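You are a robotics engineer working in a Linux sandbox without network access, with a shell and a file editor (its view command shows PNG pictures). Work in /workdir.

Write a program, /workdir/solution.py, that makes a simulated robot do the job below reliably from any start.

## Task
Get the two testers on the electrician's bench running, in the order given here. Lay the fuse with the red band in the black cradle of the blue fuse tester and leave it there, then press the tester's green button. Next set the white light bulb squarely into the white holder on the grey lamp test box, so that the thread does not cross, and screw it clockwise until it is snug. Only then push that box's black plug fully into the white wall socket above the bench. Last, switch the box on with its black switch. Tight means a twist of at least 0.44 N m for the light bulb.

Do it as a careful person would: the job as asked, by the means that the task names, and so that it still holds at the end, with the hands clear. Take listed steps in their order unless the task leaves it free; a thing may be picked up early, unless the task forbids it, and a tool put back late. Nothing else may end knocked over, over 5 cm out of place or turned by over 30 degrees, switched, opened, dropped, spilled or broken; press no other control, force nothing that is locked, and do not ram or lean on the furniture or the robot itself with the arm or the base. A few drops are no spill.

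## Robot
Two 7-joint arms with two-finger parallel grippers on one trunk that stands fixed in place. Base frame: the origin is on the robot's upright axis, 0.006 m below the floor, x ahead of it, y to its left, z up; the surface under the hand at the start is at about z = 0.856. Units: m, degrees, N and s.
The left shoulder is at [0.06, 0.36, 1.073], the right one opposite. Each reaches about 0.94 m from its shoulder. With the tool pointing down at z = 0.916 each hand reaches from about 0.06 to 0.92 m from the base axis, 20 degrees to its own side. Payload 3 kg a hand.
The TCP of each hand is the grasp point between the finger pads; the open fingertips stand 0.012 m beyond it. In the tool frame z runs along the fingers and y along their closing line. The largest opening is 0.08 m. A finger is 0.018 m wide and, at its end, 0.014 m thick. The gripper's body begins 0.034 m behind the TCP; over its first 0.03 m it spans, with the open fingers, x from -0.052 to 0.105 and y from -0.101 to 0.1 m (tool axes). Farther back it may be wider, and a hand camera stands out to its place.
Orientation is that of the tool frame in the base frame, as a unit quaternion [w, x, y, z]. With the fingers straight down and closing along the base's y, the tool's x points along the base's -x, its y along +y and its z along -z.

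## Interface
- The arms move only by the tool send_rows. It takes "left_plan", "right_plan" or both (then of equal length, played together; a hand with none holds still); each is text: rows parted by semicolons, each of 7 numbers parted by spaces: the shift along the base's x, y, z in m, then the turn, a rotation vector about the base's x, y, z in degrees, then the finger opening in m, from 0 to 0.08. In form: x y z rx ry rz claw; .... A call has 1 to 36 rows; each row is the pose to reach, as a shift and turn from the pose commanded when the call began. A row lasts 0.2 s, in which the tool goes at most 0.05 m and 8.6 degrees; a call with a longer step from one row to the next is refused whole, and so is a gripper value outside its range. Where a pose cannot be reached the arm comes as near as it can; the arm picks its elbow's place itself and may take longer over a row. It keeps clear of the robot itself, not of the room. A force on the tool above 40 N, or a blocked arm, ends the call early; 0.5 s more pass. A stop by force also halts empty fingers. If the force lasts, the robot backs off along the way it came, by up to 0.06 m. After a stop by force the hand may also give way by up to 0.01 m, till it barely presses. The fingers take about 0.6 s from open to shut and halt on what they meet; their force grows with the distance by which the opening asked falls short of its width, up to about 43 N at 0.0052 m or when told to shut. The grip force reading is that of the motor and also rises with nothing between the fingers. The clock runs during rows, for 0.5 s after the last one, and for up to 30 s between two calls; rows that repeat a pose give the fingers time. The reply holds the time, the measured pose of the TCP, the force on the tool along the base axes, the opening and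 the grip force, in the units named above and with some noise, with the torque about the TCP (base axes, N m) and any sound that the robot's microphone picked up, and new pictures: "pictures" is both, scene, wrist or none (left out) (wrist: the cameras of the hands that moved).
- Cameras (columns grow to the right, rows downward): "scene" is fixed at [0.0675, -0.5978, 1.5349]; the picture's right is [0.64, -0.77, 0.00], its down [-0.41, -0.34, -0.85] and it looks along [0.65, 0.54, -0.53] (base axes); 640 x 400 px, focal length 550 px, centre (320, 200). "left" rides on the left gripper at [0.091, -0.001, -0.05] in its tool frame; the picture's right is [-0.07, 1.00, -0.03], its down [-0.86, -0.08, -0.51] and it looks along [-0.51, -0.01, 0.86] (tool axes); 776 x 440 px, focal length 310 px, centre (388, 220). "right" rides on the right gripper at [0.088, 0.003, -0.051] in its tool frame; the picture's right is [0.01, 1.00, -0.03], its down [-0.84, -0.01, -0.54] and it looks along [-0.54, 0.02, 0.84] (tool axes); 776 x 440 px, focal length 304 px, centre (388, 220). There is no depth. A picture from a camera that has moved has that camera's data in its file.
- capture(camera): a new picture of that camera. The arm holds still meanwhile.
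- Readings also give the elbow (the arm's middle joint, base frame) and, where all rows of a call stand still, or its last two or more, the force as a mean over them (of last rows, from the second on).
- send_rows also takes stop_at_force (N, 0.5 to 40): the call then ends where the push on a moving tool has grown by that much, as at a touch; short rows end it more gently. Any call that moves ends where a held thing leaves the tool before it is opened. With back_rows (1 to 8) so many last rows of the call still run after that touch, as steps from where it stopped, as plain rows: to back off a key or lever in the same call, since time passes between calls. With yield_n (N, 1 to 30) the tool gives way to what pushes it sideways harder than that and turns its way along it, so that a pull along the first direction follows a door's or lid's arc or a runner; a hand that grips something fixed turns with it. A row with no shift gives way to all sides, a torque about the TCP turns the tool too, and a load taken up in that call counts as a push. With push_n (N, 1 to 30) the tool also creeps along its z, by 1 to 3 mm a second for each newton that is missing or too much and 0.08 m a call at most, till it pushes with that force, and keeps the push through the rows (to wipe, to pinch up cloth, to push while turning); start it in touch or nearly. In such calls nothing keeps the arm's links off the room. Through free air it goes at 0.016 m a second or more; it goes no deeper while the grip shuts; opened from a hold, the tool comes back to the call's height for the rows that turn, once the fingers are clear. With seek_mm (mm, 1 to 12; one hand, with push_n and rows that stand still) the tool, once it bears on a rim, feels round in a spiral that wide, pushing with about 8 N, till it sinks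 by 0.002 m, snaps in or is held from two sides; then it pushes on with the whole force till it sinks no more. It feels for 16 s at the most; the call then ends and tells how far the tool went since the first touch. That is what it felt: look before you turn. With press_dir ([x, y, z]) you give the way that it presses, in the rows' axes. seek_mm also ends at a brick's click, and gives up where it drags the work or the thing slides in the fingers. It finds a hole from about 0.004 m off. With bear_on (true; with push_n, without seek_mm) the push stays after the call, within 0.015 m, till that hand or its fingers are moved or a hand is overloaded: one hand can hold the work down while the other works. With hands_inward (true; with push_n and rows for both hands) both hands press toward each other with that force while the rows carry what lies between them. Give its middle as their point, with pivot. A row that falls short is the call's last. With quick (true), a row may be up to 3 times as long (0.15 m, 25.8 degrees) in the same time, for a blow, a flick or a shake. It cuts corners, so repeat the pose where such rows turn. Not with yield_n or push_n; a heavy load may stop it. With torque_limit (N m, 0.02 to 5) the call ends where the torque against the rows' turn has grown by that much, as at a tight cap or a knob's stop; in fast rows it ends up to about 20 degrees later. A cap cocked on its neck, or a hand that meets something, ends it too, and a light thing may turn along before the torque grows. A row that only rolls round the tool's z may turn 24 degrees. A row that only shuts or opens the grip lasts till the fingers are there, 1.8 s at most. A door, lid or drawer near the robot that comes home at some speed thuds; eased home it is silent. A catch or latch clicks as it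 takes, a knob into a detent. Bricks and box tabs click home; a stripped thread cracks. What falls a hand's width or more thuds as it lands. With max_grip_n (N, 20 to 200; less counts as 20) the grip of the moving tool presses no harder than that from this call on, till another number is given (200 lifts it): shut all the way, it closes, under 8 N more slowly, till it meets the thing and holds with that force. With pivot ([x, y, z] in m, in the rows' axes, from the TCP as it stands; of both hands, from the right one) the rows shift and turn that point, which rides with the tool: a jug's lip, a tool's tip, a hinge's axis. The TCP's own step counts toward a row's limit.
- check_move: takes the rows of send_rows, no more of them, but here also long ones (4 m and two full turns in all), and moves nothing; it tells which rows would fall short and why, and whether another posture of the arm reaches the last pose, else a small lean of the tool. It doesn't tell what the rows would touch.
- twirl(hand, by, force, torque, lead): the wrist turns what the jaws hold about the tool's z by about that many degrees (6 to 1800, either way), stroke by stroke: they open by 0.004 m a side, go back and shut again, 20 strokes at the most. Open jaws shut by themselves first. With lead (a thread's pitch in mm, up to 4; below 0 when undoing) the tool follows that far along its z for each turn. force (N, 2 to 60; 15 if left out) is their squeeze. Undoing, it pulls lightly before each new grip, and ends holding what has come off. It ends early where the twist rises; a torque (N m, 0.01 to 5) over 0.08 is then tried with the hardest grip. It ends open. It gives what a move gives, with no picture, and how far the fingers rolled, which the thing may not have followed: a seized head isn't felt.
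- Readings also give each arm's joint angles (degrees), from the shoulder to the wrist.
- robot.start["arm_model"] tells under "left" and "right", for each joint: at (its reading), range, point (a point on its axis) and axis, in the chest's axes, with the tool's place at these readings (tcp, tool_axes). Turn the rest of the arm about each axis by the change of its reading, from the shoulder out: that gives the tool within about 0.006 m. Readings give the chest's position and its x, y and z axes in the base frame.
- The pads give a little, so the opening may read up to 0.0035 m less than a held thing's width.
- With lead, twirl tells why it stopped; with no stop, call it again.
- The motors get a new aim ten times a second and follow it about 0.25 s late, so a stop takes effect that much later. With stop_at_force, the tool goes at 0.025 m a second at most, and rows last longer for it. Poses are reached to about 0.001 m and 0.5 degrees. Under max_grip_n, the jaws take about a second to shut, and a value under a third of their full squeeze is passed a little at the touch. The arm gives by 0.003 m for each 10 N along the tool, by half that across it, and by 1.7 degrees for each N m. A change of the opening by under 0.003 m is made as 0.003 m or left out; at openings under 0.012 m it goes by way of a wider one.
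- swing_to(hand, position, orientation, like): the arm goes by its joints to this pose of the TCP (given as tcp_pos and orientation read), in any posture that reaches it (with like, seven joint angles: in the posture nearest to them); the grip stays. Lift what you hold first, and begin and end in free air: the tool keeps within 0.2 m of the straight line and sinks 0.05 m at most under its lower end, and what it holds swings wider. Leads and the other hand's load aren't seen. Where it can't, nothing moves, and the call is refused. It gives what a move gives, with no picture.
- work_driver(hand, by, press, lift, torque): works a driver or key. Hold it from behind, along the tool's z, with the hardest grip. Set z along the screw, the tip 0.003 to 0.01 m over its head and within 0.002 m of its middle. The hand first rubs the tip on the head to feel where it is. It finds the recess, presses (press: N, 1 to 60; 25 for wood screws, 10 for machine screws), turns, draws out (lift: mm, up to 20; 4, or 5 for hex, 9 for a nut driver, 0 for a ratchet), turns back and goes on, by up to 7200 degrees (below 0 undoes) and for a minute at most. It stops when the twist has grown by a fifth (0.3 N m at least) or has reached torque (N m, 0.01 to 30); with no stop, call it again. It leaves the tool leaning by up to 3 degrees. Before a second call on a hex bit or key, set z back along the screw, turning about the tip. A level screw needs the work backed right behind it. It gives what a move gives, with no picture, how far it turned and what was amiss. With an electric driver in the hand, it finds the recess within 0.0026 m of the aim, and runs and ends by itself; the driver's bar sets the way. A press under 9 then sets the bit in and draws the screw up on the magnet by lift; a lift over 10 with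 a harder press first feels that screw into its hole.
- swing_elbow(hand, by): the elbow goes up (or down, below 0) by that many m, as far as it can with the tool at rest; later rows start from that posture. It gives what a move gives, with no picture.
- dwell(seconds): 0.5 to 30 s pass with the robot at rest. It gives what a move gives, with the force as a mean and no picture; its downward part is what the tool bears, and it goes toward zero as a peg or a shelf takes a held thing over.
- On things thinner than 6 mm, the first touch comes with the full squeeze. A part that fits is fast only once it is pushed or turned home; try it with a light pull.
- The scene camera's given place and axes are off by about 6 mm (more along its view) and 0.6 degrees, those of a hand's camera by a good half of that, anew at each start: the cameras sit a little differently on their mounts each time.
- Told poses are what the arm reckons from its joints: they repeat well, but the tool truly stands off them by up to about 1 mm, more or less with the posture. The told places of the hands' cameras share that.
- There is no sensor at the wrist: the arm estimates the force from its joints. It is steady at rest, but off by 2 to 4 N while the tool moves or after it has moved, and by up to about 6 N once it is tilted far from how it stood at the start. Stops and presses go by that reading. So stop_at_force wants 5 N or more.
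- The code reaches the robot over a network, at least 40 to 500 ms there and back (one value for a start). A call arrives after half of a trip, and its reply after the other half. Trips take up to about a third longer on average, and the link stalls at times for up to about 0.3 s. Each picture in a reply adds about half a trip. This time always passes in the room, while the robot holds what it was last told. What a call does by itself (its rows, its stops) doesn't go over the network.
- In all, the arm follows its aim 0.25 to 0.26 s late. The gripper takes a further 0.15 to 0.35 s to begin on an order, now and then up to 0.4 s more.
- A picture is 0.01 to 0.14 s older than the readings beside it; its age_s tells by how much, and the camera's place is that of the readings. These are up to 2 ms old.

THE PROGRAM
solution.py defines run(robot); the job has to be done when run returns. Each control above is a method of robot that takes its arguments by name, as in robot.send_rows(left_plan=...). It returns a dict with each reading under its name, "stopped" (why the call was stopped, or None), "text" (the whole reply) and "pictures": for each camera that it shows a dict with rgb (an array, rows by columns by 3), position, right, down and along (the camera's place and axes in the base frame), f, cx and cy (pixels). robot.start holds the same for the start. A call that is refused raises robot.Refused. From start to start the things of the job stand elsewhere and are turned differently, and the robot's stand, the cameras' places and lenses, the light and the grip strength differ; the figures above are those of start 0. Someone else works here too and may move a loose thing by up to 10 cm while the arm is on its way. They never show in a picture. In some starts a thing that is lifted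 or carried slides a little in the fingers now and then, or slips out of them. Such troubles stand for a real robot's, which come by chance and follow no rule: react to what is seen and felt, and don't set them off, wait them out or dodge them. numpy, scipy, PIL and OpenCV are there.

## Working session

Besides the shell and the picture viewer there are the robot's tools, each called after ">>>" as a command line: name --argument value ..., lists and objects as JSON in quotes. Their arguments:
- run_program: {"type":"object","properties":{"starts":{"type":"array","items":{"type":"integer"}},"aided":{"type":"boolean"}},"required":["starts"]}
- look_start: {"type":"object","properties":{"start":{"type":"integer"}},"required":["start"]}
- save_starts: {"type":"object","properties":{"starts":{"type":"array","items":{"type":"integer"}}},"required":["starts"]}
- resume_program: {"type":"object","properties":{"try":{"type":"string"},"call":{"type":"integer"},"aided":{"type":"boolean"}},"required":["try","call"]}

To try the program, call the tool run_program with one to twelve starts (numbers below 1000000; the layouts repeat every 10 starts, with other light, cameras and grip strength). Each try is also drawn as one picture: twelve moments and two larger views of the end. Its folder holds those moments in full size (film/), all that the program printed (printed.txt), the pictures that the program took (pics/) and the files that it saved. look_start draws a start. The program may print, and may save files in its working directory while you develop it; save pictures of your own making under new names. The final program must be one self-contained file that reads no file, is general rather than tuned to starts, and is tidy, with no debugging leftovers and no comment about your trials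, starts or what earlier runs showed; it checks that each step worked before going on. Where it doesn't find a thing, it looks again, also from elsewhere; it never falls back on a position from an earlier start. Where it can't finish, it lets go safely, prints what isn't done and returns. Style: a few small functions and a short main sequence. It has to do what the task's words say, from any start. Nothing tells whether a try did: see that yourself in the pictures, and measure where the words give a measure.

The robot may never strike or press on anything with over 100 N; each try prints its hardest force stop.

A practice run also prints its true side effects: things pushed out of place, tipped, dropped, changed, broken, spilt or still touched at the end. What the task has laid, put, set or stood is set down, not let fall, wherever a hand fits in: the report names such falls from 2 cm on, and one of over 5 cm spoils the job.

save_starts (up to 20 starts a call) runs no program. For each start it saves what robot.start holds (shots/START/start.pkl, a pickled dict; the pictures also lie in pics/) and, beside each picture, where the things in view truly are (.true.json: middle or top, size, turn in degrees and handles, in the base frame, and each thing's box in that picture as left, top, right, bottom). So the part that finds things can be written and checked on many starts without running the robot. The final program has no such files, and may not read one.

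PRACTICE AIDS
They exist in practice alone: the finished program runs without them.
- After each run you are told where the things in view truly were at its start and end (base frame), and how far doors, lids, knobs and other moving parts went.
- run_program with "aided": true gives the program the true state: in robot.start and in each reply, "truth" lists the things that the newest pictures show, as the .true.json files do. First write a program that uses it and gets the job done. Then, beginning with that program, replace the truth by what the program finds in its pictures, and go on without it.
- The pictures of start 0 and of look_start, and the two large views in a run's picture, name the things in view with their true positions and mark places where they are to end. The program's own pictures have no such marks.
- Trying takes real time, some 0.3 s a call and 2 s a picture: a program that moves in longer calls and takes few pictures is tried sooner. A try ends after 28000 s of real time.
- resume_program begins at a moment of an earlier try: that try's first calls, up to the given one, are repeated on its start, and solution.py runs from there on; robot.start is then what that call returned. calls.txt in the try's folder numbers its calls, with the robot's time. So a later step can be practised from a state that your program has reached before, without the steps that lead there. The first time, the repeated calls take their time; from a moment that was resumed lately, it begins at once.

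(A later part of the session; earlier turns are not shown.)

```bash
cd /workdir && ls && ls dev dev/src && wc -l dev/src/*.py && cat dev/src/a_head.py dev/src/b_vision.py
```

```text
dev
pics
runs
shots
solution.py
start0
dev:
ba.py
base.py
common.py
crop.py
dbg.py
dbg2.py
e1.py
e2.py
e3.py
e4.py
e5.py
e6.py
e7.py
e8.py
fits.py
kin.py
layouts.pkl
lg
mk
mont.py
nofuse.py
pics.py
plan.py
pp
src
src_017
src_020
sub.py
t_find.py
tune1.py
vis.py
why.py
x0.py

dev/src:
a_head.py
b_vision.py
bb_things.py
c_arm.py
d_bench.py
e_steps.py
  111 dev/src/a_head.py
  169 dev/src/b_vision.py
   83 dev/src/bb_things.py
  251 dev/src/c_arm.py
  326 dev/src/d_bench.py
  211 dev/src/e_steps.py
 1151 total
"""Test a fuse, then fit a bulb into the lamp test box, plug the box in and switch it on.

Poses are 4 x 4 matrices in the base frame. Things are found by fitting their outlines
to the hand cameras' pictures; moves are chosen against a simple model of the room.
"""
from collections import namedtuple
from collections.abc import Callable
from contextlib import suppress
from copy import copy
from dataclasses import dataclass
from functools import cache, partial
from itertools import islice, product

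import cv2
import numpy as np
from scipy import ndimage
from scipy.spatial import ConvexHull
from scipy.spatial.transform import Rotation


class Failed(Exception):
    """An attempt at a step did not work."""


class Blocked(Failed):
    """No clear way was found for a move."""


# ---------------------------------------------------------------- geometry

def pose(place=(0, 0, 0), axes=np.eye(3)):
    matrix = np.eye(4)
    matrix[:3, :3], matrix[:3, 3] = axes, place
    return matrix


def shift(x=0.0, y=0.0, z=0.0):
    return pose((x, y, z))


def turn(x=0.0, y=0.0, z=0.0):
    """A turn by a rotation vector in degrees."""
    return pose(axes=cv2.Rodrigues(np.radians([x, y, z]))[0])


def lean(heading, pitch=0.0, roll=0.0):
    """The tool pointing down, its fingers raised by pitch toward the heading."""
    return turn(z=heading) @ turn(y=180 - pitch) @ turn(z=roll)


def place(frame):
    return frame[..., :3, 3]


def heading(vector):
    return np.degrees(np.arctan2(vector[1], vector[0]))


def apply(frame, points):
    return np.asarray(points) @ frame[:3, :3].T + frame[:3, 3]


def inverse(frame):
    return pose(-frame[:3, :3].T @ frame[:3, 3], frame[:3, :3].T)


def length(vectors):
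    return np.linalg.norm(vectors, axis=-1)


def angle(one, other):
    return np.degrees(np.arctan2(length(np.cross(one, other)), np.dot(one, other)))


def difference(start, end):
    """The shift and the rotation vector (degrees) that lead from start to end."""
    spin = Rotation.from_matrix(end[:3, :3] @ start[:3, :3].T).as_rotvec(degrees=True)
    return place(end) - place(start), spin


def line(poses, step=0.03, degrees=8.0):
    """Closely spaced poses along straight lines through the given ones, the first left out."""
    path = []
    for start, end in zip(poses, poses[1:]):
        move, spin = difference(start, end)
        count = int(max(length(move) / step, length(spin) / degrees)) + 1
        path += [pose(place(start) + part * move, (turn(*part * spin) @ start)[:3, :3])
                 for part in np.arange(1, count + 1) / count]
    return path


def lattice(low, high, spacing=1.0):
    """Points that fill a block, its corners among them."""
    axes = [np.linspace(a, b, int(np.ceil((b - a) / spacing)) + 1) for a, b in zip(low, high)]
    return np.stack(np.meshgrid(*axes), -1).reshape(-1, 3)


def lathe(profile, sides=24):
    """Points on a body of revolution about z, from (radius, height) pairs."""
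    angles = (np.arange(sides) + 0.5) * 2 * np.pi / sides
    return np.array([(r * np.cos(a), r * np.sin(a), z) for r, z in profile for a in angles])


def rounded(low, high, radius):
    """Points on the corners of a block with rounded edges."""
    middle, half = np.add(low, high) / 2, np.subtract(high, low) / 2
    octant = lattice((0, 0, 0), (1, 1, 1), 2)[1:]
    corner = half - radius + radius * octant / length(octant)[:, None]
    return np.vstack([middle + signs * corner for signs in product((-1, 1), repeat=3)])


# ---------------------------------------------------------------- vision

LIGHT, RED, BLUE = np.eye(3)
FINGER_TIP = lattice((-0.009, 0, -0.012), (0.009, 0.014, 0.012))
FINGER_ROOT = lattice((-0.01, 0.008, -0.04), (0.01, 0.026, -0.02))


def fingers(opening, shape):
    one = shape + (0, opening / 2, 0)
    return [one, one * (1, -1, 1)]


class View:
    """A picture as three tints: brightness, red against green, and blue against yellow."""

    def __init__(self, picture, camera):
        self.camera, self.focal = camera, picture["f"]
        self.centre = np.array([picture["cx"], picture["cy"]]) - 0.5
        red, green, blue = np.moveaxis(picture["rgb"] / np.median(picture["rgb"][::4, ::4], axis=(0, 1)), 2, 0)
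        light = (red + green + blue) / 3
        colours = np.dstack([red - green, blue - (red + green) / 2]) / (light[..., None] + 0.15)
        self.tints = np.float32(np.dstack([cv2.GaussianBlur(light, (0, 0), 0.6), cv2.GaussianBlur(colours, (0, 0), 1)]))

    def project(self, points):
        local = apply(inverse(self.camera), points)
        return self.centre + self.focal * local[..., :2] / np.maximum(local[..., 2:], 0.01)

    def sample(self, pixels):
        """The tints at an n x m array of pixels; NaN where nothing is seen."""
        return cv2.remap(self.tints, np.float32(pixels), None, cv2.INTER_LINEAR, borderValue=(np.nan,) * 3)

    def glows(self, middle):
        """Whether the glass round a place is bright and without any shading."""
        light = self.sample(self.project(middle + lathe([(0.014, -0.005), (0.014, 0.012)]))[None])[0] @ LIGHT
        light = light[np.isfinite(light)]
        return len(light) > 20 and light.mean() > 1.3 and light.std() < 0.025 * light.mean()

    def hide(self, points):
        cv2.fillConvexPoly(self.tints, cv2.convexHull(np.int32(self.project(points))), (np.nan,) * 3)


def part(points, tint, spacing=0.002, bare=lambda normal: True):
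    """Samples along the edges of a convex part that stands out from its surround by the tint.

    A sample holds its place, the edge's direction, the normals of the faces on either side
    (zero for a face that isn't bare), the tint and a weight.
    """
    hull, samples = ConvexHull(points), []
    normals = np.array([normal * bare(normal) for normal in hull.equations[:, :3]])
    for face, corner in product(np.flatnonzero(normals.any(1)), range(3)):
        inner, start, end = points[np.roll(hull.simplices[face], -corner)]
        normal, beyond = normals[face], normals[hull.neighbors[face, corner]]
        if normal @ beyond < 0.9999:
            along = (end - start) * np.sign(np.cross(end - start, normal) @ (start - inner))
            count = int(length(along) / spacing) + 1
            samples += [np.r_[start + (end - start) * (n + 0.5) / count, along, normal, beyond, tint,
                              length(along) / spacing / count] for n in range(count)]
    return np.array(samples)


class Match(namedtuple("Match", "evidence support frame")):
    """A fitted frame, with the sum and the share of its outline that lies on edges; true if convincing."""

    def __bool__(self):
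        return bool(self.support > 0.45 and self.evidence > 12)


def best_of(matches):
    return max(matches, key=lambda match: match.evidence)


class Shape:
    """A thing's looks: its parts, and the convex body that may hide some of them."""

    def __init__(self, body, main, *parts):
        self.planes = ConvexHull(body).equations + (0, 0, 0, 0.0005)
        self.main, self.samples = main, np.vstack([main, *parts])

    def outline(self, eye, samples):
        """Those samples that show on an outline from a place, and the directions out of it."""
        sight = eye - samples[:, :3]
        front, beyond = (np.einsum("ij,ij->i", samples[:, n:n + 3], sight) > 0 for n in (6, 9))
        samples = samples[front & ~beyond]
        start, end = (points @ self.planes[:, :3].T + self.planes[:, 3] for points in (samples[:, :3], eye))
        crossing = start / (start - end + 1e-12)
        samples = samples[np.where(start > end, crossing, 0).max(1) >= np.where(start > end, 1, crossing).min(1)]
        outward = np.cross(samples[:, :3] - eye, samples[:, 3:6])
        return samples, outward / length(outward)[:, None]

    def edges(self, frame, view, reach):
        """Look for edges up to reach pixels beside the outline.

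        Gives for each sample: how its outline moves with the six freedoms of the frame,
        the edge's offset, the edge's strength (0 to 1) and the sample's weight.
        """
        camera = inverse(frame) @ view.camera
        samples, outward = self.outline(place(camera), self.samples)
        points, rays = samples[:, :3], samples[:, :3] - place(camera)
        outward /= length(outward @ camera[:3, :2])[:, None]
        motion = outward * (view.focal / (rays @ camera[:3, 2]))[:, None]
        steps = np.arange(-reach - 1.5, reach + 1.6, 0.5)
        pixels = view.project(apply(frame, points))[:, None] + steps[:, None] * (outward @ camera[:3, :2])[:, None]
        profiles = np.sum(view.sample(pixels) * samples[:, None, 12:15], 2)
        seen = np.isfinite(profiles[:, np.abs(steps) <= 2]).all(1)
        drops = profiles[seen, :-4] - profiles[seen, 4:]
        before, drop, after, steps = drops[:, :-2], drops[:, 1:-1], drops[:, 2:], steps[3:-3]
        peaks = np.where((drop > before) & (drop >= after), np.maximum(drop, 0), 0)
        offsets = steps + np.where(peaks > 0, (after - before) / (8 * drop - 4 * before - 4 * after + 1e-6), 0)
        best = np.arange(len(drop)), np.argmax(np.tanh(peaks / 2) / (1 + (steps / reach) ** 2), 1)
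        return np.c_[motion, np.cross(points, motion)][seen], offsets[best], np.minimum(peaks[best], 1), samples[seen, 15]

    def fit(self, frame, views, slack, widest=8, axes=np.eye(3)):
        """Move the frame till the outline lies on edges; slack (mm, degrees) is its freedom along the axes."""
        modes, moved = np.kron(np.eye(2), axes) * np.r_[np.divide(slack[:3], 1000), np.radians(slack[3:])], np.zeros(6)
        for reach in np.geomspace(max(widest, 8), 2, 7).round():
            motion, offsets, strengths, weights = map(
                np.concatenate, zip(*(self.edges(frame, view, reach) for view in views)))
            motion, step = motion @ modes, np.zeros(6)
            for scale in (reach, reach / 2, reach / 3):
                trust = weights * strengths / (1 + ((offsets - motion @ step) / scale) ** 2) ** 2 / 2
                step = np.linalg.solve((motion.T * trust) @ motion + np.eye(6), (motion.T * trust) @ offsets - moved)
            moved, step = moved + step, modes @ step
            frame = frame @ shift(*step[:3]) @ turn(*np.degrees(step[3:]))
        agreement = weights @ (strengths / (1 + offsets ** 4))
        return Match(agreement - 0.35 * weights.sum(), agreement / (weights.sum() + 10), frame)


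@dataclass(eq=False)
class Thing:
    name: str
    shape: Shape
    grain: float  # the step of a search for it
    rests: list  # the heights and turns in which it may lie
    slack: tuple  # how far it may be off such a rest, in mm and degrees
    bulk: list  # the corners of blocks that enclose it, in mm

    def surface(self):
        return balls(np.vstack([lattice(*MM * np.array(corners), 0.03) for corners in self.bulk]))

    def contrast(self, frame, view, offsets):
        """How well the main part stands out from its surround, with the frame shifted by each offset."""
        samples, outward = self.shape.outline(place(inverse(frame) @ view.camera), self.shape.main)
        if len(samples) == 0:
            return np.zeros(len(offsets))
        spread = np.searchsorted(np.cumsum(samples[:, 15]), np.linspace(0, 0.95, 20) * samples[:, 15].sum())
        inside, outside = (view.sample(view.project(offsets[:, None] + apply(frame, probes[spread])))
                           for probes in (samples[:, :3] + way * self.grain * outward for way in (-1, 1)))
        steps = np.tanh((inside - outside) @ samples[0, 12:15] / 2)
        return np.where(np.isfinite(steps), steps, 0.3).mean(1)

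    def guesses(self, views, ground, low, high):
        """The likeliest frames within a rectangle on the ground frame."""
        offsets = lattice((-0.06, -0.06, 0), (0.06, 0.06, 0), self.grain)
        for height, turned in self.rests:
            frames = [ground @ pose(middle) @ turned for middle in lattice((*low, height), (*high, height), 0.115)]
            scores = np.array([sum(self.contrast(frame, view, offsets) for view in views) for frame in frames])
            for tile in np.argsort(-scores.max(1))[:2 + len(frames) // 20]:
                yield pose(offsets[scores[tile].argmax()]) @ frames[tile]

    def fit(self, views, guesses):
        """The best match that one of the guessed frames leads to."""
        matches = []
        for frame in guesses:
            scale = max(view.focal / length(place(frame - view.camera)) for view in views)
            matches.append(self.shape.fit(frame, views, self.slack, 1.5 * self.grain * scale))
        matches.sort(key=lambda match: -match.evidence)
        return best_of(self.shape.fit(match.frame, views, self.slack) for match in matches[:4])
```

```bash
cd /workdir && cat dev/src/bb_things.py dev/src/c_arm.py
```

```text
# ---------------------------------------------------------------- the things (sizes in mm)

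MM = 0.001
UPRIGHT = np.eye(4)


def rod(radius, start, end, frame=UPRIGHT, sides=24):
    return MM * apply(frame, lathe([(radius, start), (radius, end)], sides))


def slab(low, high):
    return lattice(MM * np.array(low), MM * np.array(high))


def pads_shape():
    profile = ((-8, -5.4), (10.2, -5.4), (10.2, 9), (0, 12), (-8, 11.5))
    pads = fingers(0.08, MM * np.array([(x, y, z) for y in (0, 8.4) for x, z in profile]))
    return Shape(pads[0], *(part(pad, -8 * LIGHT) for pad in pads))


def fuse_shape(colour):
    band, white, whole = (rod(9.05, -end, end, turn(y=90), 8) for end in (3.3, 14.8, 23.5))
    return Shape(whole, part(band, colour, 0.001, lambda normal: abs(normal[0]) < 0.5),
                 part(white, 8 * LIGHT, 0.003, lambda normal: abs(normal[0]) < 0.5), part(whole, 25 * BLUE, 0.004))


def tester_shape():
    case = MM * rounded((-124, -19, -50), (33, 111, -9), 8)
    brass = (slab((-101.5, y, -5.5), (-68.5, y + 17.7, -5.3)) for y in (17.15, 57.15))
    return Shape(case, part(case, 4 * BLUE, 0.005), part(rod(9, -6, -1, shift(-1.5)), -5 * RED - 2 * BLUE),
                 part(slab((-15, 24, -8), (15, 94.4, -7.8)), 4 * LIGHT),
                 *(part(contact, 3 * LIGHT - 3 * BLUE) for contact in brass))


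def bulb_shape():
    glass = MM * lathe([(14, -55.5), (29, -20.4), (30.2, -0.4), (23, 17.2), (11, 25)])
    return Shape(glass, part(glass, 6 * LIGHT + 12 * BLUE), part(rod(12.5, -80, -55.5), -10 * LIGHT))


def box_shape():
    case = MM * rounded((-60, -70, -95), (140, 70, -25), 6.5)
    return Shape(case, part(case, 30 * BLUE, 0.006), part(rod(20, -25, 0), 10 * LIGHT),
                 part(rod(15.1, -0.2, 0), -6 * LIGHT), part(slab((79.4, -71, -75), (100.6, -70, -45)), -10 * LIGHT))


def plug_shape():
    body = MM * rounded((-18, -20, -12), (18, 20, 12), 6.4)
    return Shape(body, part(body, -8 * LIGHT), part(rod(5.25, 20, 34.3, shift(z=1.8) @ turn(x=90)), -8 * LIGHT))


def socket_shape():
    case = MM * rounded((0, -41.7, -41.7), (41.5, 41.7, 41.7), 2)
    holes = (rod(2.65, 0, 0.3, shift(y=y, z=-0.3) @ turn(y=90)) for y in (-9.5, 9.5))
    return Shape(case, part(case, 8 * LIGHT, 0.004), *(part(hole, -5 * LIGHT, 0.0006) for hole in holes))


def rests(height, step, tilt=UPRIGHT, span=360):
    return [(height, turn(z=yaw) @ tilt) for yaw in range(0, span, step)]


PADS = pads_shape()
SOCKET = Thing("wall socket", socket_shape(), 0.015, [(0.17, turn(z=yaw)) for yaw in (-10, 0, 10)],
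               (30, 30, 15, 0, 0, 10), [((0, -42, -42), (42, 42, 42))])
FUSE, BLUE_FUSE, YELLOW_FUSE = (
    Thing(name + " fuse", fuse_shape(colour), 0.0033, rests(0.009, 30, span=180) + rests(0.051, 30, span=180),
          (10, 10, 4, 0, 3, 20), [((-25, -9, -9), (25, 9, 9))])
    for name, colour in (("red", 4 * RED + 2 * BLUE), ("blue", 3 * BLUE), ("yellow", -3 * BLUE - 2 * RED)))
TESTER = Thing("fuse tester", tester_shape(), 0.015, rests(0.05, 20), (10, 10, 3, 0, 0, 20),
               [((-125, -20, -50), (35, 112, -9)), ((-108, 11, -9), (-62, 81, 1)), ((-10, -10, -9), (10, 10, 0))])
BULB = Thing("bulb", bulb_shape(), 0.008, rests(0.08, 360) + rests(0.033, 30, turn(x=78)),
             (10, 10, 10, 10, 10, 0), [((-27, -27, -40), (27, 27, 27)), ((-13, -13, -80), (13, 13, -40))])
BOX = Thing("lamp test box", box_shape(), 0.015, rests(0.095, 15), (10, 10, 3, 0, 0, 20),
            [((-60, -70, -95), (140, 70, -25)), ((-19, -19, -25), (19, 19, 0))])
PLUG = Thing("plug", plug_shape(), 0.007, rests(0.031, 30), (10, 10, 3, 10, 10, 20),
             [((-17, -19, -12), (17, 19, 12)), ((-12, -2, -31), (12, 2, -12))])

CRADLE = shift(-0.085, 0.046, 0.001) @ turn(z=90)  # the fuse's place, from the tester's button
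HOLDER = shift(z=0.06)  # the bulb's place before it is turned, from the holder's mouth
SWITCH = shift(0.09, -0.07, -0.06)  # the lever's pivot, from the holder's mouth
CORD = (0.15, 0, -0.07)  # where the cord leaves the box, from the holder's mouth
PLUGGED = shift(-0.012) @ turn(y=-90) @ turn(z=-90)  # the plug's place with its cord down, from the socket


# ---------------------------------------------------------------- clearance

def balls(points, radius=0.0):
    return np.c_[points, np.full(len(points), radius)]


CAMERA = np.array([0.09, 0, -0.05])
HAND = np.vstack([
    balls(lattice((-0.01, -0.092, -0.1), (0.01, 0.092, -0.044), 0.024), 0.009),
    balls(lattice((-0.052, -0.016, -0.085), (-0.032, 0.016, -0.044))),
    balls([(0.093, 0, -0.068), (0.06, 0, -0.085)], 0.021),
    balls([(-0.04, -0.04, -0.127), (-0.055, -0.055, -0.127)], 0.028),
    balls([(0, 0, z) for z in np.linspace(-0.265, -0.125, 6)], 0.048)])


def swept(spheres, path):
    """The places that spheres on the tool take along a path."""
    path = np.asarray(path)
    places = spheres[:, :3] @ path[:, :3, :3].swapaxes(1, 2) + place(path)[:, None]
    return np.c_[places.reshape(-1, 3), np.tile(spheres[:, 3], len(path))]


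def hand(opening):
    return np.vstack([HAND, *map(balls, fingers(opening, FINGER_ROOT))])


def clearance(spheres, blocks):
    """The smallest gap between spheres (x, y, z, radius) and blocks (frame, low, high)."""
    frames, low, high = map(np.array, zip(*blocks))
    local = frames[:, :3, :3].swapaxes(1, 2) @ (spheres.T[:3] - frames[:, :3, 3:])
    out = np.maximum(low[..., None] - local, local - high[..., None])
    return np.min(np.linalg.norm(np.maximum(out, 0), axis=1) + np.minimum(out.max(1), 0) - spheres[:, 3])


def hand_clearance(path, opening, blocks):
    """The gap that the hand keeps along a path; the fingertips may come closer."""
    tips = balls(np.vstack(fingers(opening, FINGER_TIP)))
    return min(clearance(swept(hand(opening), path), blocks), 4 * clearance(swept(tips, path), blocks))


# ---------------------------------------------------------------- arms

Option = namedtuple("Option", "cost poses opening", defaults=[0.08])
EASY_POSTURE = np.radians([0, 20, 0, 100, 0, 55, 0])
SEED_POSTURES = EASY_POSTURE + np.radians([50, 20, 80, 20, 160, 40, 170]) * np.random.default_rng(0).uniform(-1, 1, (60, 7))


class Chain:
    """An arm's kinematics, for many postures at once: each is a row of joint angles in radians."""

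    def __init__(self, model, chest):
        self.zero = np.radians(model["at"])
        self.low, self.high = np.radians(model["range"]).T
        self.tool = chest @ pose(model["tcp"], np.transpose(model["tool_axes"]))
        self.hinges = [chest @ pose(point, Rotation.align_vectors(axis, (0, 0, 1))[0].as_matrix())
                       for point, axis in zip(model["point"], model["axis"])]
        self.links = [inverse(one) @ other for one, other in zip(self.hinges, self.hinges[1:] + [self.tool])]

    def forward(self, postures):
        """The frames of the seven joints, each with its axis along z, and of the tool."""
        frames = [np.tile(self.hinges[0], (len(postures), 1, 1))]
        for link, change in zip(self.links, np.transpose(postures - self.zero)):
            spin = np.tile(np.eye(4), (len(postures), 1, 1))
            spin[:, :2, :2] = np.transpose([[np.cos(change), np.sin(change)], [-np.sin(change), np.cos(change)]])
            frames.append(frames[-1] @ spin @ link)
        return np.array(frames)

    def solve(self, goal, postures, rounds=30):
        """Postures near the given ones that reach the goal, and which of them do."""
        for _ in range(rounds):
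            frames = self.forward(postures)
            axes, tools = frames[:7, :, :3, 2], frames[7]
            reached = np.abs(goal - tools).max((1, 2)) < 5e-4
            if reached.all():
                break
            error = np.c_[place(goal - tools), np.cross(tools[:, :3, :3], goal[:3, :3], axis=-2).sum(2) / 2]
            motions = np.dstack([np.cross(axes, place(tools - frames[:7])), axes]).swapaxes(0, 1)
            change = (motions @ np.linalg.solve(motions.swapaxes(1, 2) @ motions + 1e-4 * np.eye(6), error[..., None]))
            postures = postures + change[..., 0] / np.maximum(1, np.abs(change).max(1) / 0.4)
            postures = np.clip(postures, self.low + 0.06, self.high - 0.06)
        return postures, reached

    def eased(self, postures):
        """Postures drawn a little way back from the joints' limits."""
        return 0.7 * postures + 0.3 * np.clip(postures, self.low + 0.45, self.high - 0.45)

    def follow(self, path, firsts):
        """The series of postures that follow a path on from each of the first ones, as far as they can."""
        series = np.array(firsts)[:, None]
        for goal in path:
            if len(series):
                postures, reached = self.solve(goal, self.eased(series[:, -1]), 8)
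                smooth = np.abs(postures - series[:, -1]).max(1) < 0.5
                series = np.hstack([series, postures[:, None]])[reached & smooth]
        return series

    def limbs(self, postures):
        """Spheres round the elbow, the forearm and the wrist."""
        elbow, wrist = self.forward(postures)[[3, 5]]
        return np.vstack([balls(np.vstack(np.linspace(place(elbow), place(wrist), 6)), 0.075),
                          swept(balls([(0, 0, -0.07), (0, 0, 0.07)], 0.055), wrist)])

    def strain(self, postures):
        """A cost that grows near joint limits, near full stretch and with joint travel."""
        slack = np.minimum(postures - self.low, self.high - postures).min(0)
        slack[3] = min(slack[3], postures[:, 3].min() - 0.6)
        awkward = np.abs(postures - EASY_POSTURE)[:, [0, 2, 4]].mean()
        travel = np.abs(np.diff(postures, axis=0)).sum()
        return 3 * np.maximum(0.3 - slack, 0).sum() + 0.5 * awkward + 0.03 * travel


class Arm:
    """One arm with its gripper and its camera."""

    def __init__(self, robot, side):
        self.robot, self.side = robot, side
        chest = pose(robot.start["chest position"], np.transpose(robot.start["chest axes"]))
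        self.chain = Chain(robot.start["arm_model"][side], chest)
        self.random = np.random.default_rng(0)
        self.mount_error = np.eye(4)
        self.opening = 0.08
        self.sounds = ""
        self.load = None
        self.read(robot.start, UPRIGHT)

    def read(self, reply, aim):
        """Take over the readings after a move to an aim; tell whether it ran to its end."""
        w, x, y, z = reply[self.side + "_orientation"]
        self.tool = pose(reply[self.side + "_tcp_pos"], Rotation.from_quat([x, y, z, w]).as_matrix())
        self.joints = np.radians(reply[self.side + "_joint angles"])
        self.width = reply[self.side + "_gripper_width"]
        move, spin = difference(self.tool, aim)
        self.aim = self.tool if reply["stopped"] or length(move) > 0.01 or length(spin) > 4 else aim
        self.sounds += str(reply.get("heard", ""))
        return not reply["stopped"]

    def play(self, path, **limits):
        for first in range(0, len(path), 36):
            goals = path[first:first + 36]
            rows = [np.r_[(*difference(self.aim, goal), self.opening)] for goal in goals]
            plan = "; ".join(" ".join(f"{value:.5f}" for value in row) for row in rows)
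            if not self.read(self.robot.send_rows(**{self.side + "_plan": plan}, **limits), goals[-1]):
                return False
        return True

    def move(self, *poses, step=0.03, degrees=7.0):
        """Go through the poses in straight lines."""
        if not self.play(line([self.aim, *poses], step, degrees)):
            raise Failed(f"the {self.side} hand was stopped on its way")

    def feel(self, goal, force, step=0.002):
        """Go slowly toward the goal; tell whether a touch ended the move."""
        return not self.play(line([self.aim, goal], step), stop_at_force=force)

    def grip(self, opening):
        self.opening = opening
        self.play([self.aim] * 4)

    def picture(self):
        picture = self.robot.capture(camera=self.side)["pictures"][self.side]
        told = pose(picture["position"], np.transpose([picture[axis] for axis in ("right", "down", "along")]))
        return View(picture, self.tool @ self.mount_error @ inverse(self.tool) @ told)

    def look(self):
        """A picture with the fingers blanked out."""
        view = self.picture()
        for finger in fingers(self.width - 0.001, 1.1 * np.vstack([FINGER_TIP, FINGER_ROOT])):
            view.hide(apply(self.tool, finger))
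        return view

    def calibrate(self):
        """Correct the camera's place by where it sees the open finger pads."""
        views = [self.picture()]
        match = best_of(PADS.fit(self.tool @ pose(offset), views, (8, 8, 8, 0.5, 0, 0.5), 20)
                        for offset in lattice((-0.004,) * 3, (0.004,) * 3))
        if not match:
            raise Failed(f"the {self.side} camera does not see the fingers")
        self.mount_error = inverse(match.frame) @ self.tool @ self.mount_error

    def body(self, postures):
        """Spheres round the hand and the arm in these postures."""
        spheres = np.vstack([hand(self.width), *map(balls, fingers(self.width, FINGER_TIP))])
        return np.vstack([swept(spheres, self.chain.forward(postures)[7]), self.chain.limbs(postures)])

    def choose(self, options, blocks, from_here=False, wanted=0.02, patience=25):
        """The best option that is in reach and keeps clear, with the postures along it."""
        def penalty(option, path):
            gap = hand_clearance(path, option.opening, blocks) / wanted
            return option.cost + 3 * max(0, 1 - gap) ** 2 if gap > 0.15 else np.inf

        def strain(postures):
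            return self.chain.strain(postures) + 0.04 * np.abs(postures[0] - self.joints).sum()

        @cache
        def reach(*goal):
            postures, reached = self.chain.solve(np.reshape(goal, (4, 4)), SEED_POSTURES)
            return [joints for joints in postures[reached] if clearance(self.chain.limbs([joints]), blocks) > 0.005]

        best, best_cost, tried = None, np.inf, 0
        for least, option in sorted(((penalty(o, o.poses), o) for o in options), key=lambda entry: entry[0]):
            if least + 0.4 >= best_cost or best and tried >= patience:
                break
            firsts = [self.joints] if from_here else reach(*option.poses[0].flat) and reach(*option.poses[-1].flat) and reach(*option.poses[0].flat)
            if not firsts:
                continue
            path = line([self.tool if from_here else option.poses[0], *option.poses])
            cost = penalty(option, path)
            if cost < best_cost:
                tried += best is not None
                for postures in sorted(self.chain.follow(path, firsts), key=strain):
                    if cost + strain(postures) < best_cost and clearance(self.chain.limbs(postures), blocks) > 0.005:
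                        best, best_cost = (option, postures), cost + strain(postures)
        if best is None:
            raise Blocked(f"the {self.side} hand finds no clear way")
        return best

    def route(self, goal, blocks):
        """Postures between which the joints can swing freely, from here to the goal posture."""
        needed = min(0.025, clearance(self.body([self.joints, goal]), blocks) - 0.004)

        def free(start, end):
            return clearance(self.body(joint_line([start, end], 0.06)), blocks) >= needed

        trees = [[self.joints]], [[goal]]
        for _ in range(400):
            if free(trees[0][-1][-1], trees[1][-1][-1]):
                return joint_line(trees[0][-1] + trees[1][-1][::-1], 0.9)
            for tree in trees:
                branch = tree[self.random.integers(len(tree))]
                tool = self.chain.forward(branch[-1:])[7, 0]
                aside = self.random.uniform((0.3, -0.5, 1.0), (0.5, 0.4, 1.4)) - place(tool)
                tool = shift(*aside * self.random.random(3) ** 2) @ tool
                (joints,), reached = self.chain.solve(tool, self.chain.eased(np.array(branch[-1:])))
                if reached.all() and free(branch[-1], joints):
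                    tree.append(branch + [joints])
        raise Blocked(f"the {self.side} arm finds no clear way")

    def swing(self, postures):
        for joints, tool in zip(postures, self.chain.forward(postures)[7]):
            x, y, z, w = Rotation.from_matrix(tool[:3, :3]).as_quat().tolist()
            if not self.read(self.robot.swing_to(hand=self.side, position=place(tool).tolist(),
                                                 orientation=[w, x, y, z], like=np.degrees(joints).tolist()), tool):
                raise Failed(f"the {self.side} arm was stopped on its way")


def joint_line(stops, step):
    """Postures at most a step apart through the given ones, the first left out."""
    return [joints for start, end in zip(stops, stops[1:])
            for joints in np.linspace(start, end, int(np.abs(end - start).max() / step) + 2)[1:]]
```

```bash
cd /workdir && cat dev/src/d_bench.py
```

```text
# ---------------------------------------------------------------- the bench

# Blocks to keep clear of, from the bench top below the socket: x into the wall, y to the left.
FURNITURE = {
    "bench": ((-0.58, -0.35, -0.5), (0.05, 0.97, 0)),
    "back wall": ((0.04, -1, -1), (1, 2, 2)),
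    "side wall": ((-2, -1.5, -1), (1, -0.5, 2)),
    "drawer cabinet": ((-0.185, 0.14, 0.35), (0.1, 0.76, 0.64)),
    "parts bin": ((-0.52, -0.265, 0), (-0.31, -0.1, 0.072)),
    "socket plates": ((-0.54, 0.015, 0), (-0.325, 0.185, 0.02)),
    "back boxes": ((-0.54, 0.22, 0), (-0.357, 0.406, 0.035)),
    "junction boxes": ((-0.16, 0.464, 0), (0.05, 0.74, 0.028)),
    "tape rolls": ((-0.205, 0.745, 0), (0.05, 0.97, 0.04)),
}
TRUNK = ((-0.3, -0.25, 0), (0.12, 0.25, 1.2))
LOOKOUTS = {"left": [(-0.35, 0.57), (-0.25, 0.4), (-0.45, 0.7)], "right": [(-0.2, 0.2), (-0.15, -0.05), (-0.25, 0.35)]}


class Bench:
    """What is known of the workplace. One arm works at it while the other one rests."""

    def __init__(self, robot):
        self.arm, self.idle = Arm(robot, "right"), Arm(robot, "left")
        self.mishaps = Failed, robot.Refused
        self.ground = None
        self.frames, self.first_frames = {}, {}
        self.screwed = 0

    def use(self, side):
        if self.arm.side != side:
            self.park()
            self.arm, self.idle = self.idle, self.arm
        return self.arm

    def park(self):
        self.begin([Option(0, [rest_pose(self.arm)])])

    def blocks(self, *without):
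        """All that the arm has to keep clear of, the given things left out."""
        limbs = self.idle.body([self.idle.joints])[:, :3]
        blocks = [(UPRIGHT, *TRUNK), (UPRIGHT, limbs.min(0) - 0.07, limbs.max(0) + 0.07)]
        blocks += [(self.ground, *corners) for name, corners in FURNITURE.items() if name not in without]
        return blocks + [(frame, *MM * np.array(corners)) for thing, frame in self.frames.items()
                         if thing not in without for corners in thing.bulk]

    def begin(self, options, *without, wanted=0.02):
        """Choose one of the options, in which the given things may be touched, and swing to its first pose."""
        option, postures = self.arm.choose(options, self.blocks(*without), wanted=wanted)
        self.arm.swing(self.arm.route(postures[0], self.blocks()))
        if option.opening != self.arm.opening:
            self.arm.grip(option.opening)
        return option

    def allows(self, plan, thing, frame):
        """Whether a plan could be made if the thing had this frame."""
        imagined = copy(self)
        imagined.frames = {**self.frames, thing: frame}
        try:
            plan(imagined)
        except Blocked:
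            return False
        return True

    def look_at(self, target, distance, pitch, count, *without):
        """Pictures of a place from different sides."""
        tools = {(side, rise, far): pose(target) @ lean(side, pitch + rise) @ stand_off(distance + far)
                 for side, rise, far in product(range(-75, 91, 15), range(-15, 46, 15), (0, 0.05, 0.1))}
        eyes = {key: apply(tool, CAMERA) - target for key, tool in tools.items()}
        blocks, views = self.blocks(*without), []
        hidden = {key: clearance(balls(target + np.outer(np.linspace(0.25, 1, 16), eye)), blocks) < 0.02
                  for key, eye in eyes.items()}
        for _ in range(count):
            options = []
            for (side, rise, far), tool in tools.items():
                apart = min([55] + [angle(eyes[side, rise, far], place(view.camera) - target) for view in views])
                cost = abs(side + 20) / 90 + abs(rise) / 40 + 12 * far - apart / 20 + 4 * hidden[side, rise, far]
                options.append(Option(cost, [tool]))
            self.begin(options, wanted=0.04)
            views.append(self.arm.look())
        return views

    def notice(self, things, views, middle, reach):
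        """Note where the pictures show these things, within reach of a place."""
        middle = apply(inverse(self.ground), middle)[:2]
        low, high = np.clip([middle - reach, middle + reach], (-0.55, -0.3), (-0.02, 0.92))
        for thing in things:
            known = [self.frames.pop(thing)] if thing in self.frames else []
            match = thing.fit(views, [*known, *thing.guesses(views, self.ground, low, high)])
            if match:
                self.frames[thing] = match.frame

    def survey(self, *things):
        """Look over the arm's side of the bench till these things are found."""
        for x, y in LOOKOUTS[self.arm.side]:
            missing, middle = [thing for thing in things if thing not in self.frames], apply(self.ground, (x, y, 0.1))
            if missing:
                self.notice(missing, self.look_at(middle, 0.33, 0, 2), middle, 0.28)

    def locate(self, thing, pitch=0, count=2, beside=()):
        """Find a thing and measure from close by where it is, and which other things lie beside it."""
        for _ in range(3):
            self.survey(thing)
            if thing in self.frames:
                middle = place(self.frames[thing])
                self.notice([thing, *beside], self.look_at(middle, 0.2, pitch, count, thing), middle, 0.057)
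                if thing in self.frames and length(place(self.frames[thing]) - middle) < 0.04:
                    return self.frames[thing]
        raise Failed(f"the {thing.name} is nowhere to be seen")

    def confirm(self, thing, view):
        """Correct a thing's frame by one more picture, which has to show it still there."""
        match = thing.shape.fit(self.frames[thing], [view], np.minimum(thing.slack, (2, 2, 1, 0.5, 0.5, 1)), 14)
        if match.support < 0.25:
            raise Failed(f"the {thing.name} is no longer where it was")
        self.frames[thing] = match.frame
        return match.frame


def rest_pose(arm):
    return shift(0.34, 0.42 if arm.side == "left" else -0.42, 1.25) @ lean(0, 15)


def stand_off(distance):
    """The tool's shift from a place that its camera sees from this distance, clear of the fingers."""
    return shift(*distance * np.array([0.42, 0, -0.91]) - CAMERA)


# ---------------------------------------------------------------- carrying

def raised(frame, by):
    return shift(z=by) @ frame


def grips_from(frame, headings, pitches, opening, back=0.05, cost=0):
    """Ways to bring the fingers round a frame's origin."""
    return [Option(cost + abs(pitch) / 40, frame @ lean(side, pitch) @ [shift(z=-back), UPRIGHT], opening)
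            for side, pitch in product(headings, pitches)]


def plug_grips(cost, aside, headings, opening, rolls=(0,)):
    return [grip._replace(poses=grip.poses @ turn(x=roll))
            for height, roll in product((0.004, 0.011), rolls)
            for grip in grips_from(shift(aside, 0, height), headings, range(-50, 51, 10), opening,
                                   cost=cost + 100 * height + abs(roll) / 8)]


FUSE_GRIPS = (grips_from(shift(z=0.007), (0, 180), range(-50, 51, 10), 0.028)
              + grips_from(shift(z=0.007), (90, 270), range(-50, 51, 10), 0.06, cost=1))
BULB_GRIPS = (grips_from(UPRIGHT, range(0, 360, 30), range(0, 71, 10), 0.08, 0.07)
              + grips_from(UPRIGHT, range(0, 360, 30), range(-80, -39, 10), 0.08, 0.07, cost=4))
BOX_GRIPS = grips_from(shift(z=-0.006), range(0, 360, 30), range(-40, 41, 20), 0.06)
PLUG_GRIPS = plug_grips(0, 0, (90, 270), 0.054) + plug_grips(2, 0, (40, 140, 220, 320), 0.068)
AWKWARD_PLUG_GRIPS = (plug_grips(0, 0, (90, 270), 0.054, (-8, 8, -16, 16)) + plug_grips(2, 0, (40, 140, 220, 320), 0.068, (-8, 8, -16, 16))
                      + plug_grips(3, 0.016, (0, 180), 0.058, (0, -8, 8, -16, 16)) + plug_grips(3, -0.016, (0, 180), 0.058, (0, -8, 8, -16, 16)))


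@dataclass
class Errand:
    """A thing to be taken with one of the grips and brought along one of its ways."""
    thing: Thing
    grips: list
    ways: Callable  # gives the ways on from the bench and the thing's frame
    touching: int = 0  # in so many last poses of a way the thing touches its target
    lift: float = 0.012

    def free_ways(self, bench, frame):
        spheres, blocks = self.thing.surface(), bench.blocks(self.thing, "bench")
        needed = min(0.002, clearance(swept(spheres, [frame]), blocks) - 0.002)
        return [way for way in self.ways(bench, frame) if needed < clearance(
            swept(spheres, line([frame, frame, *way.poses[:-self.touching or None]])), blocks)]

    def options(self, bench):
        frame, blocks = bench.frames[self.thing], bench.blocks(self.thing)
        grips = [grip for grip in self.grips if hand_clearance(frame @ grip.poses, grip.opening, blocks) > 0]
        lifted = raised(frame, self.lift)
        return [Option(grip.cost + way.cost, [*frame @ grip.poses, *[lifted, *way.poses] @ grip.poses[1]], grip.opening)
                for grip, way in product(grips, grips and self.free_ways(bench, lifted))]

    def plan(self, bench):
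        bench.arm.choose(self.options(bench), bench.blocks(self.thing), patience=0)

    def fetch(self, bench):
        """Pick the thing up and carry it."""
        arm, thing = bench.arm, self.thing
        grip = inverse(bench.frames[thing]) @ bench.begin(self.options(bench), thing).poses[1]
        goal = bench.confirm(thing, arm.look()) @ grip
        if arm.feel(goal, 9) and length(place(goal - arm.tool)) > 0.005:
            raise Failed(f"something is in the way of the {thing.name}")
        arm.grip(0)
        arm.load = thing, grip
        arm.move(raised(arm.aim, self.lift), step=0.005)
        return self.carry(bench)

    def carry(self, bench):
        """Bring the thing along the best way, up to the poses in which it touches; return these."""
        arm, frame = bench.arm, check_load(bench.arm)[0]
        options = [Option(way.cost, way.poses @ arm.load[1], arm.width + 0.01) for way in self.free_ways(bench, frame)]
        way, postures = arm.choose(options, bench.blocks(self.thing), from_here=True)
        first, last = np.split(way.poses, [len(way.poses) - self.touching])
        arm.swing(postures[len(line([arm.tool, *first])):0:-2][::-1])
        return last @ inverse(arm.load[1])


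def check_load(arm):
    """See how the load sits between the fingers; return its frame and the picture with it blanked out."""
    (thing, grip), view = arm.load, arm.look()
    if arm.width < 0.012:
        raise Failed(f"the {thing.name} is not in the hand")
    match = best_of(thing.shape.fit(arm.tool @ pose(slide) @ inverse(grip), [view], (4, 0.5, 4, 0, 5, 0), 20, grip[:3, :3])
                    for slide in lattice((-0.005, 0, -0.005), (0.005, 0, 0.005), 0.005))
    frame = match.frame if match else arm.tool @ inverse(grip)
    arm.load = thing, inverse(frame) @ arm.tool
    view.hide(apply(frame, thing.shape.samples[:, :3]))
    return frame, view


def insert(bench, target, seat, force, short):
    """Push the load along its axis into a seat on the target, trying round it while it stops too short."""
    arm, seat = bench.arm, inverse(bench.frames[target]) @ seat
    for aside in [(0, 0, 0), *lathe([(0.002, 0)], 6)]:
        view = check_load(arm)[1]
        goal, grip = bench.confirm(target, view) @ seat @ pose(aside), arm.load[1]
        arm.move(goal @ shift(z=0.026) @ grip, step=0.005, degrees=3)
        touched = arm.feel(goal @ shift(z=-0.005 - 0.0004 * force) @ grip, force)
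        if touched and (inverse(goal) @ arm.tool @ inverse(grip))[2, 3] < short:
            return
        arm.move(goal @ shift(z=0.028) @ grip, step=0.005)
    raise Failed(f"the {arm.load[0].name} does not go into the {target.name}")


def let_go(bench):
    thing, grip = bench.arm.load
    bench.frames[thing], bench.arm.load = bench.arm.tool @ inverse(grip), None
    withdraw(bench, thing)


def withdraw(bench, *without):
    """Open the fingers a little and draw them back from what they were at."""
    arm = bench.arm
    arm.grip(min(0.08, arm.width + 0.016))
    options = [Option(abs(up) * 10 - back * 20, [raised(arm.aim @ shift(z=-back), up)], arm.width)
               for back, up in product((0.07, 0.05, 0.03), (0, 0.02, -0.02))]
    arm.move(*arm.choose(options, bench.blocks(*without), from_here=True, wanted=0.01)[0].poses, step=0.015)


def press(bench, thing, spot, pitches, forces, sound):
    """Push with shut fingers on a spot of a thing, harder each time till the sound comes; tell whether it did."""
    arm, frame, spot = bench.arm, bench.frames[thing], raised(spot, 0.012)
    way = bench.begin(grips_from(frame @ spot, range(0, 360, 30), pitches, 0, 0.035), thing)
    frame, touch = bench.confirm(thing, arm.look()), inverse(frame) @ way.poses[1]
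    arm.move(frame @ raised(touch, 0.012), step=0.01)
    arm.sounds = ""
    for force in forces:
        if sound not in arm.sounds:
            arm.feel(frame @ raised(touch, -0.024), force)
    arm.move(frame @ raised(touch, 0.012), way.poses[0], step=0.01)
    return sound in arm.sounds


# ---------------------------------------------------------------- making way

def stood(frame, spot, more):
    """A frame set upright on a spot and turned by some more degrees."""
    return pose(spot) @ turn(z=heading(frame[:, 0]) + more)


def cord_span(bench, plug):
    return length(apply(plug, (0, -0.05, 0)) - apply(bench.frames[BOX], CORD))


def open_places(bench, thing, frame):
    """Frames in which a thing could stand freely on the bench, the handiest first."""
    blocks, ends = bench.blocks(thing, "bench"), []
    cord = thing is PLUG and max(0.24, cord_span(bench, frame), cord_span(bench, bench.frames[SOCKET] @ PLUGGED) + 0.04)
    for spot in apply(bench.ground, lattice((-0.27, -0.2, 0), (-0.09, 0.8, 0), 0.03)):
        gap = clearance(balls(spot + lattice((0, 0, 0.01), (0, 0, 0.3), 0.1)), blocks)
        for more in range(-90, 91, 45) if gap > 0.04 else ():
            end = raised(stood(frame, spot, more), thing.rests[0][0])
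            if not cord or cord_span(bench, end) < cord:
                ends.append((3 * length(place(end - frame)) + abs(more) / 60 + 0.4 / gap, end))
    return [end for _, end in sorted(ends, key=lambda entry: entry[0])]


def ways_up(bench, frame, height):
    """Ways to a height above the bench: straight, or by way of a place farther from the wall."""
    lows = [pose(-away * bench.ground[:3, 0]) @ frame for away in (0, 0.05, 0.11)]
    return [[low, raised(low, bench.ground[2, 3] + height - low[2, 3])] for low in lows]


def ways_down(ends, bench, frame):
    return [Option(rank / 4 + 5 * lift, [*stops, raised(end, lift), raised(end, 0.01)])
            for (rank, end), lift in product(enumerate(ends), (0.015, 0.08))
            for stops in ways_up(bench, frame, end[2, 3] - bench.ground[2, 3] + lift)]


def set_down(bench):
    bench.arm.feel(raised(bench.arm.aim, -0.016), 6)
    let_go(bench)


def make_way(bench, plan, thing, grips, places):
    """While a plan is blocked, move the thing to one of the places with which it would not be."""
    side = bench.arm.side
    for _ in range(3):
        if bench.allows(plan, thing, bench.frames[thing]):
            return
        ends = list(islice(filter(partial(bench.allows, plan, thing), places(bench, thing, bench.frames[thing])), 6))
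        bench.use("right")
        Errand(thing, grips, partial(ways_down, ends)).fetch(bench)
        set_down(bench)
        bench.locate(thing, 10, 3)
        bench.use(side)


def recover(bench):
    """After a mishap, set down what the hand holds and draw it back."""
    arm = bench.arm
    if arm.load and arm.width > 0.012:
        thing, grip = arm.load
        Errand(thing, [], partial(ways_down, open_places(bench, thing, arm.tool @ inverse(grip))[:30])).carry(bench)
        set_down(bench)
    arm.load = None
    if clearance(balls([place(arm.tool)]), bench.blocks()) < 0.03:
        withdraw(bench, FUSE, BULB, PLUG)
```

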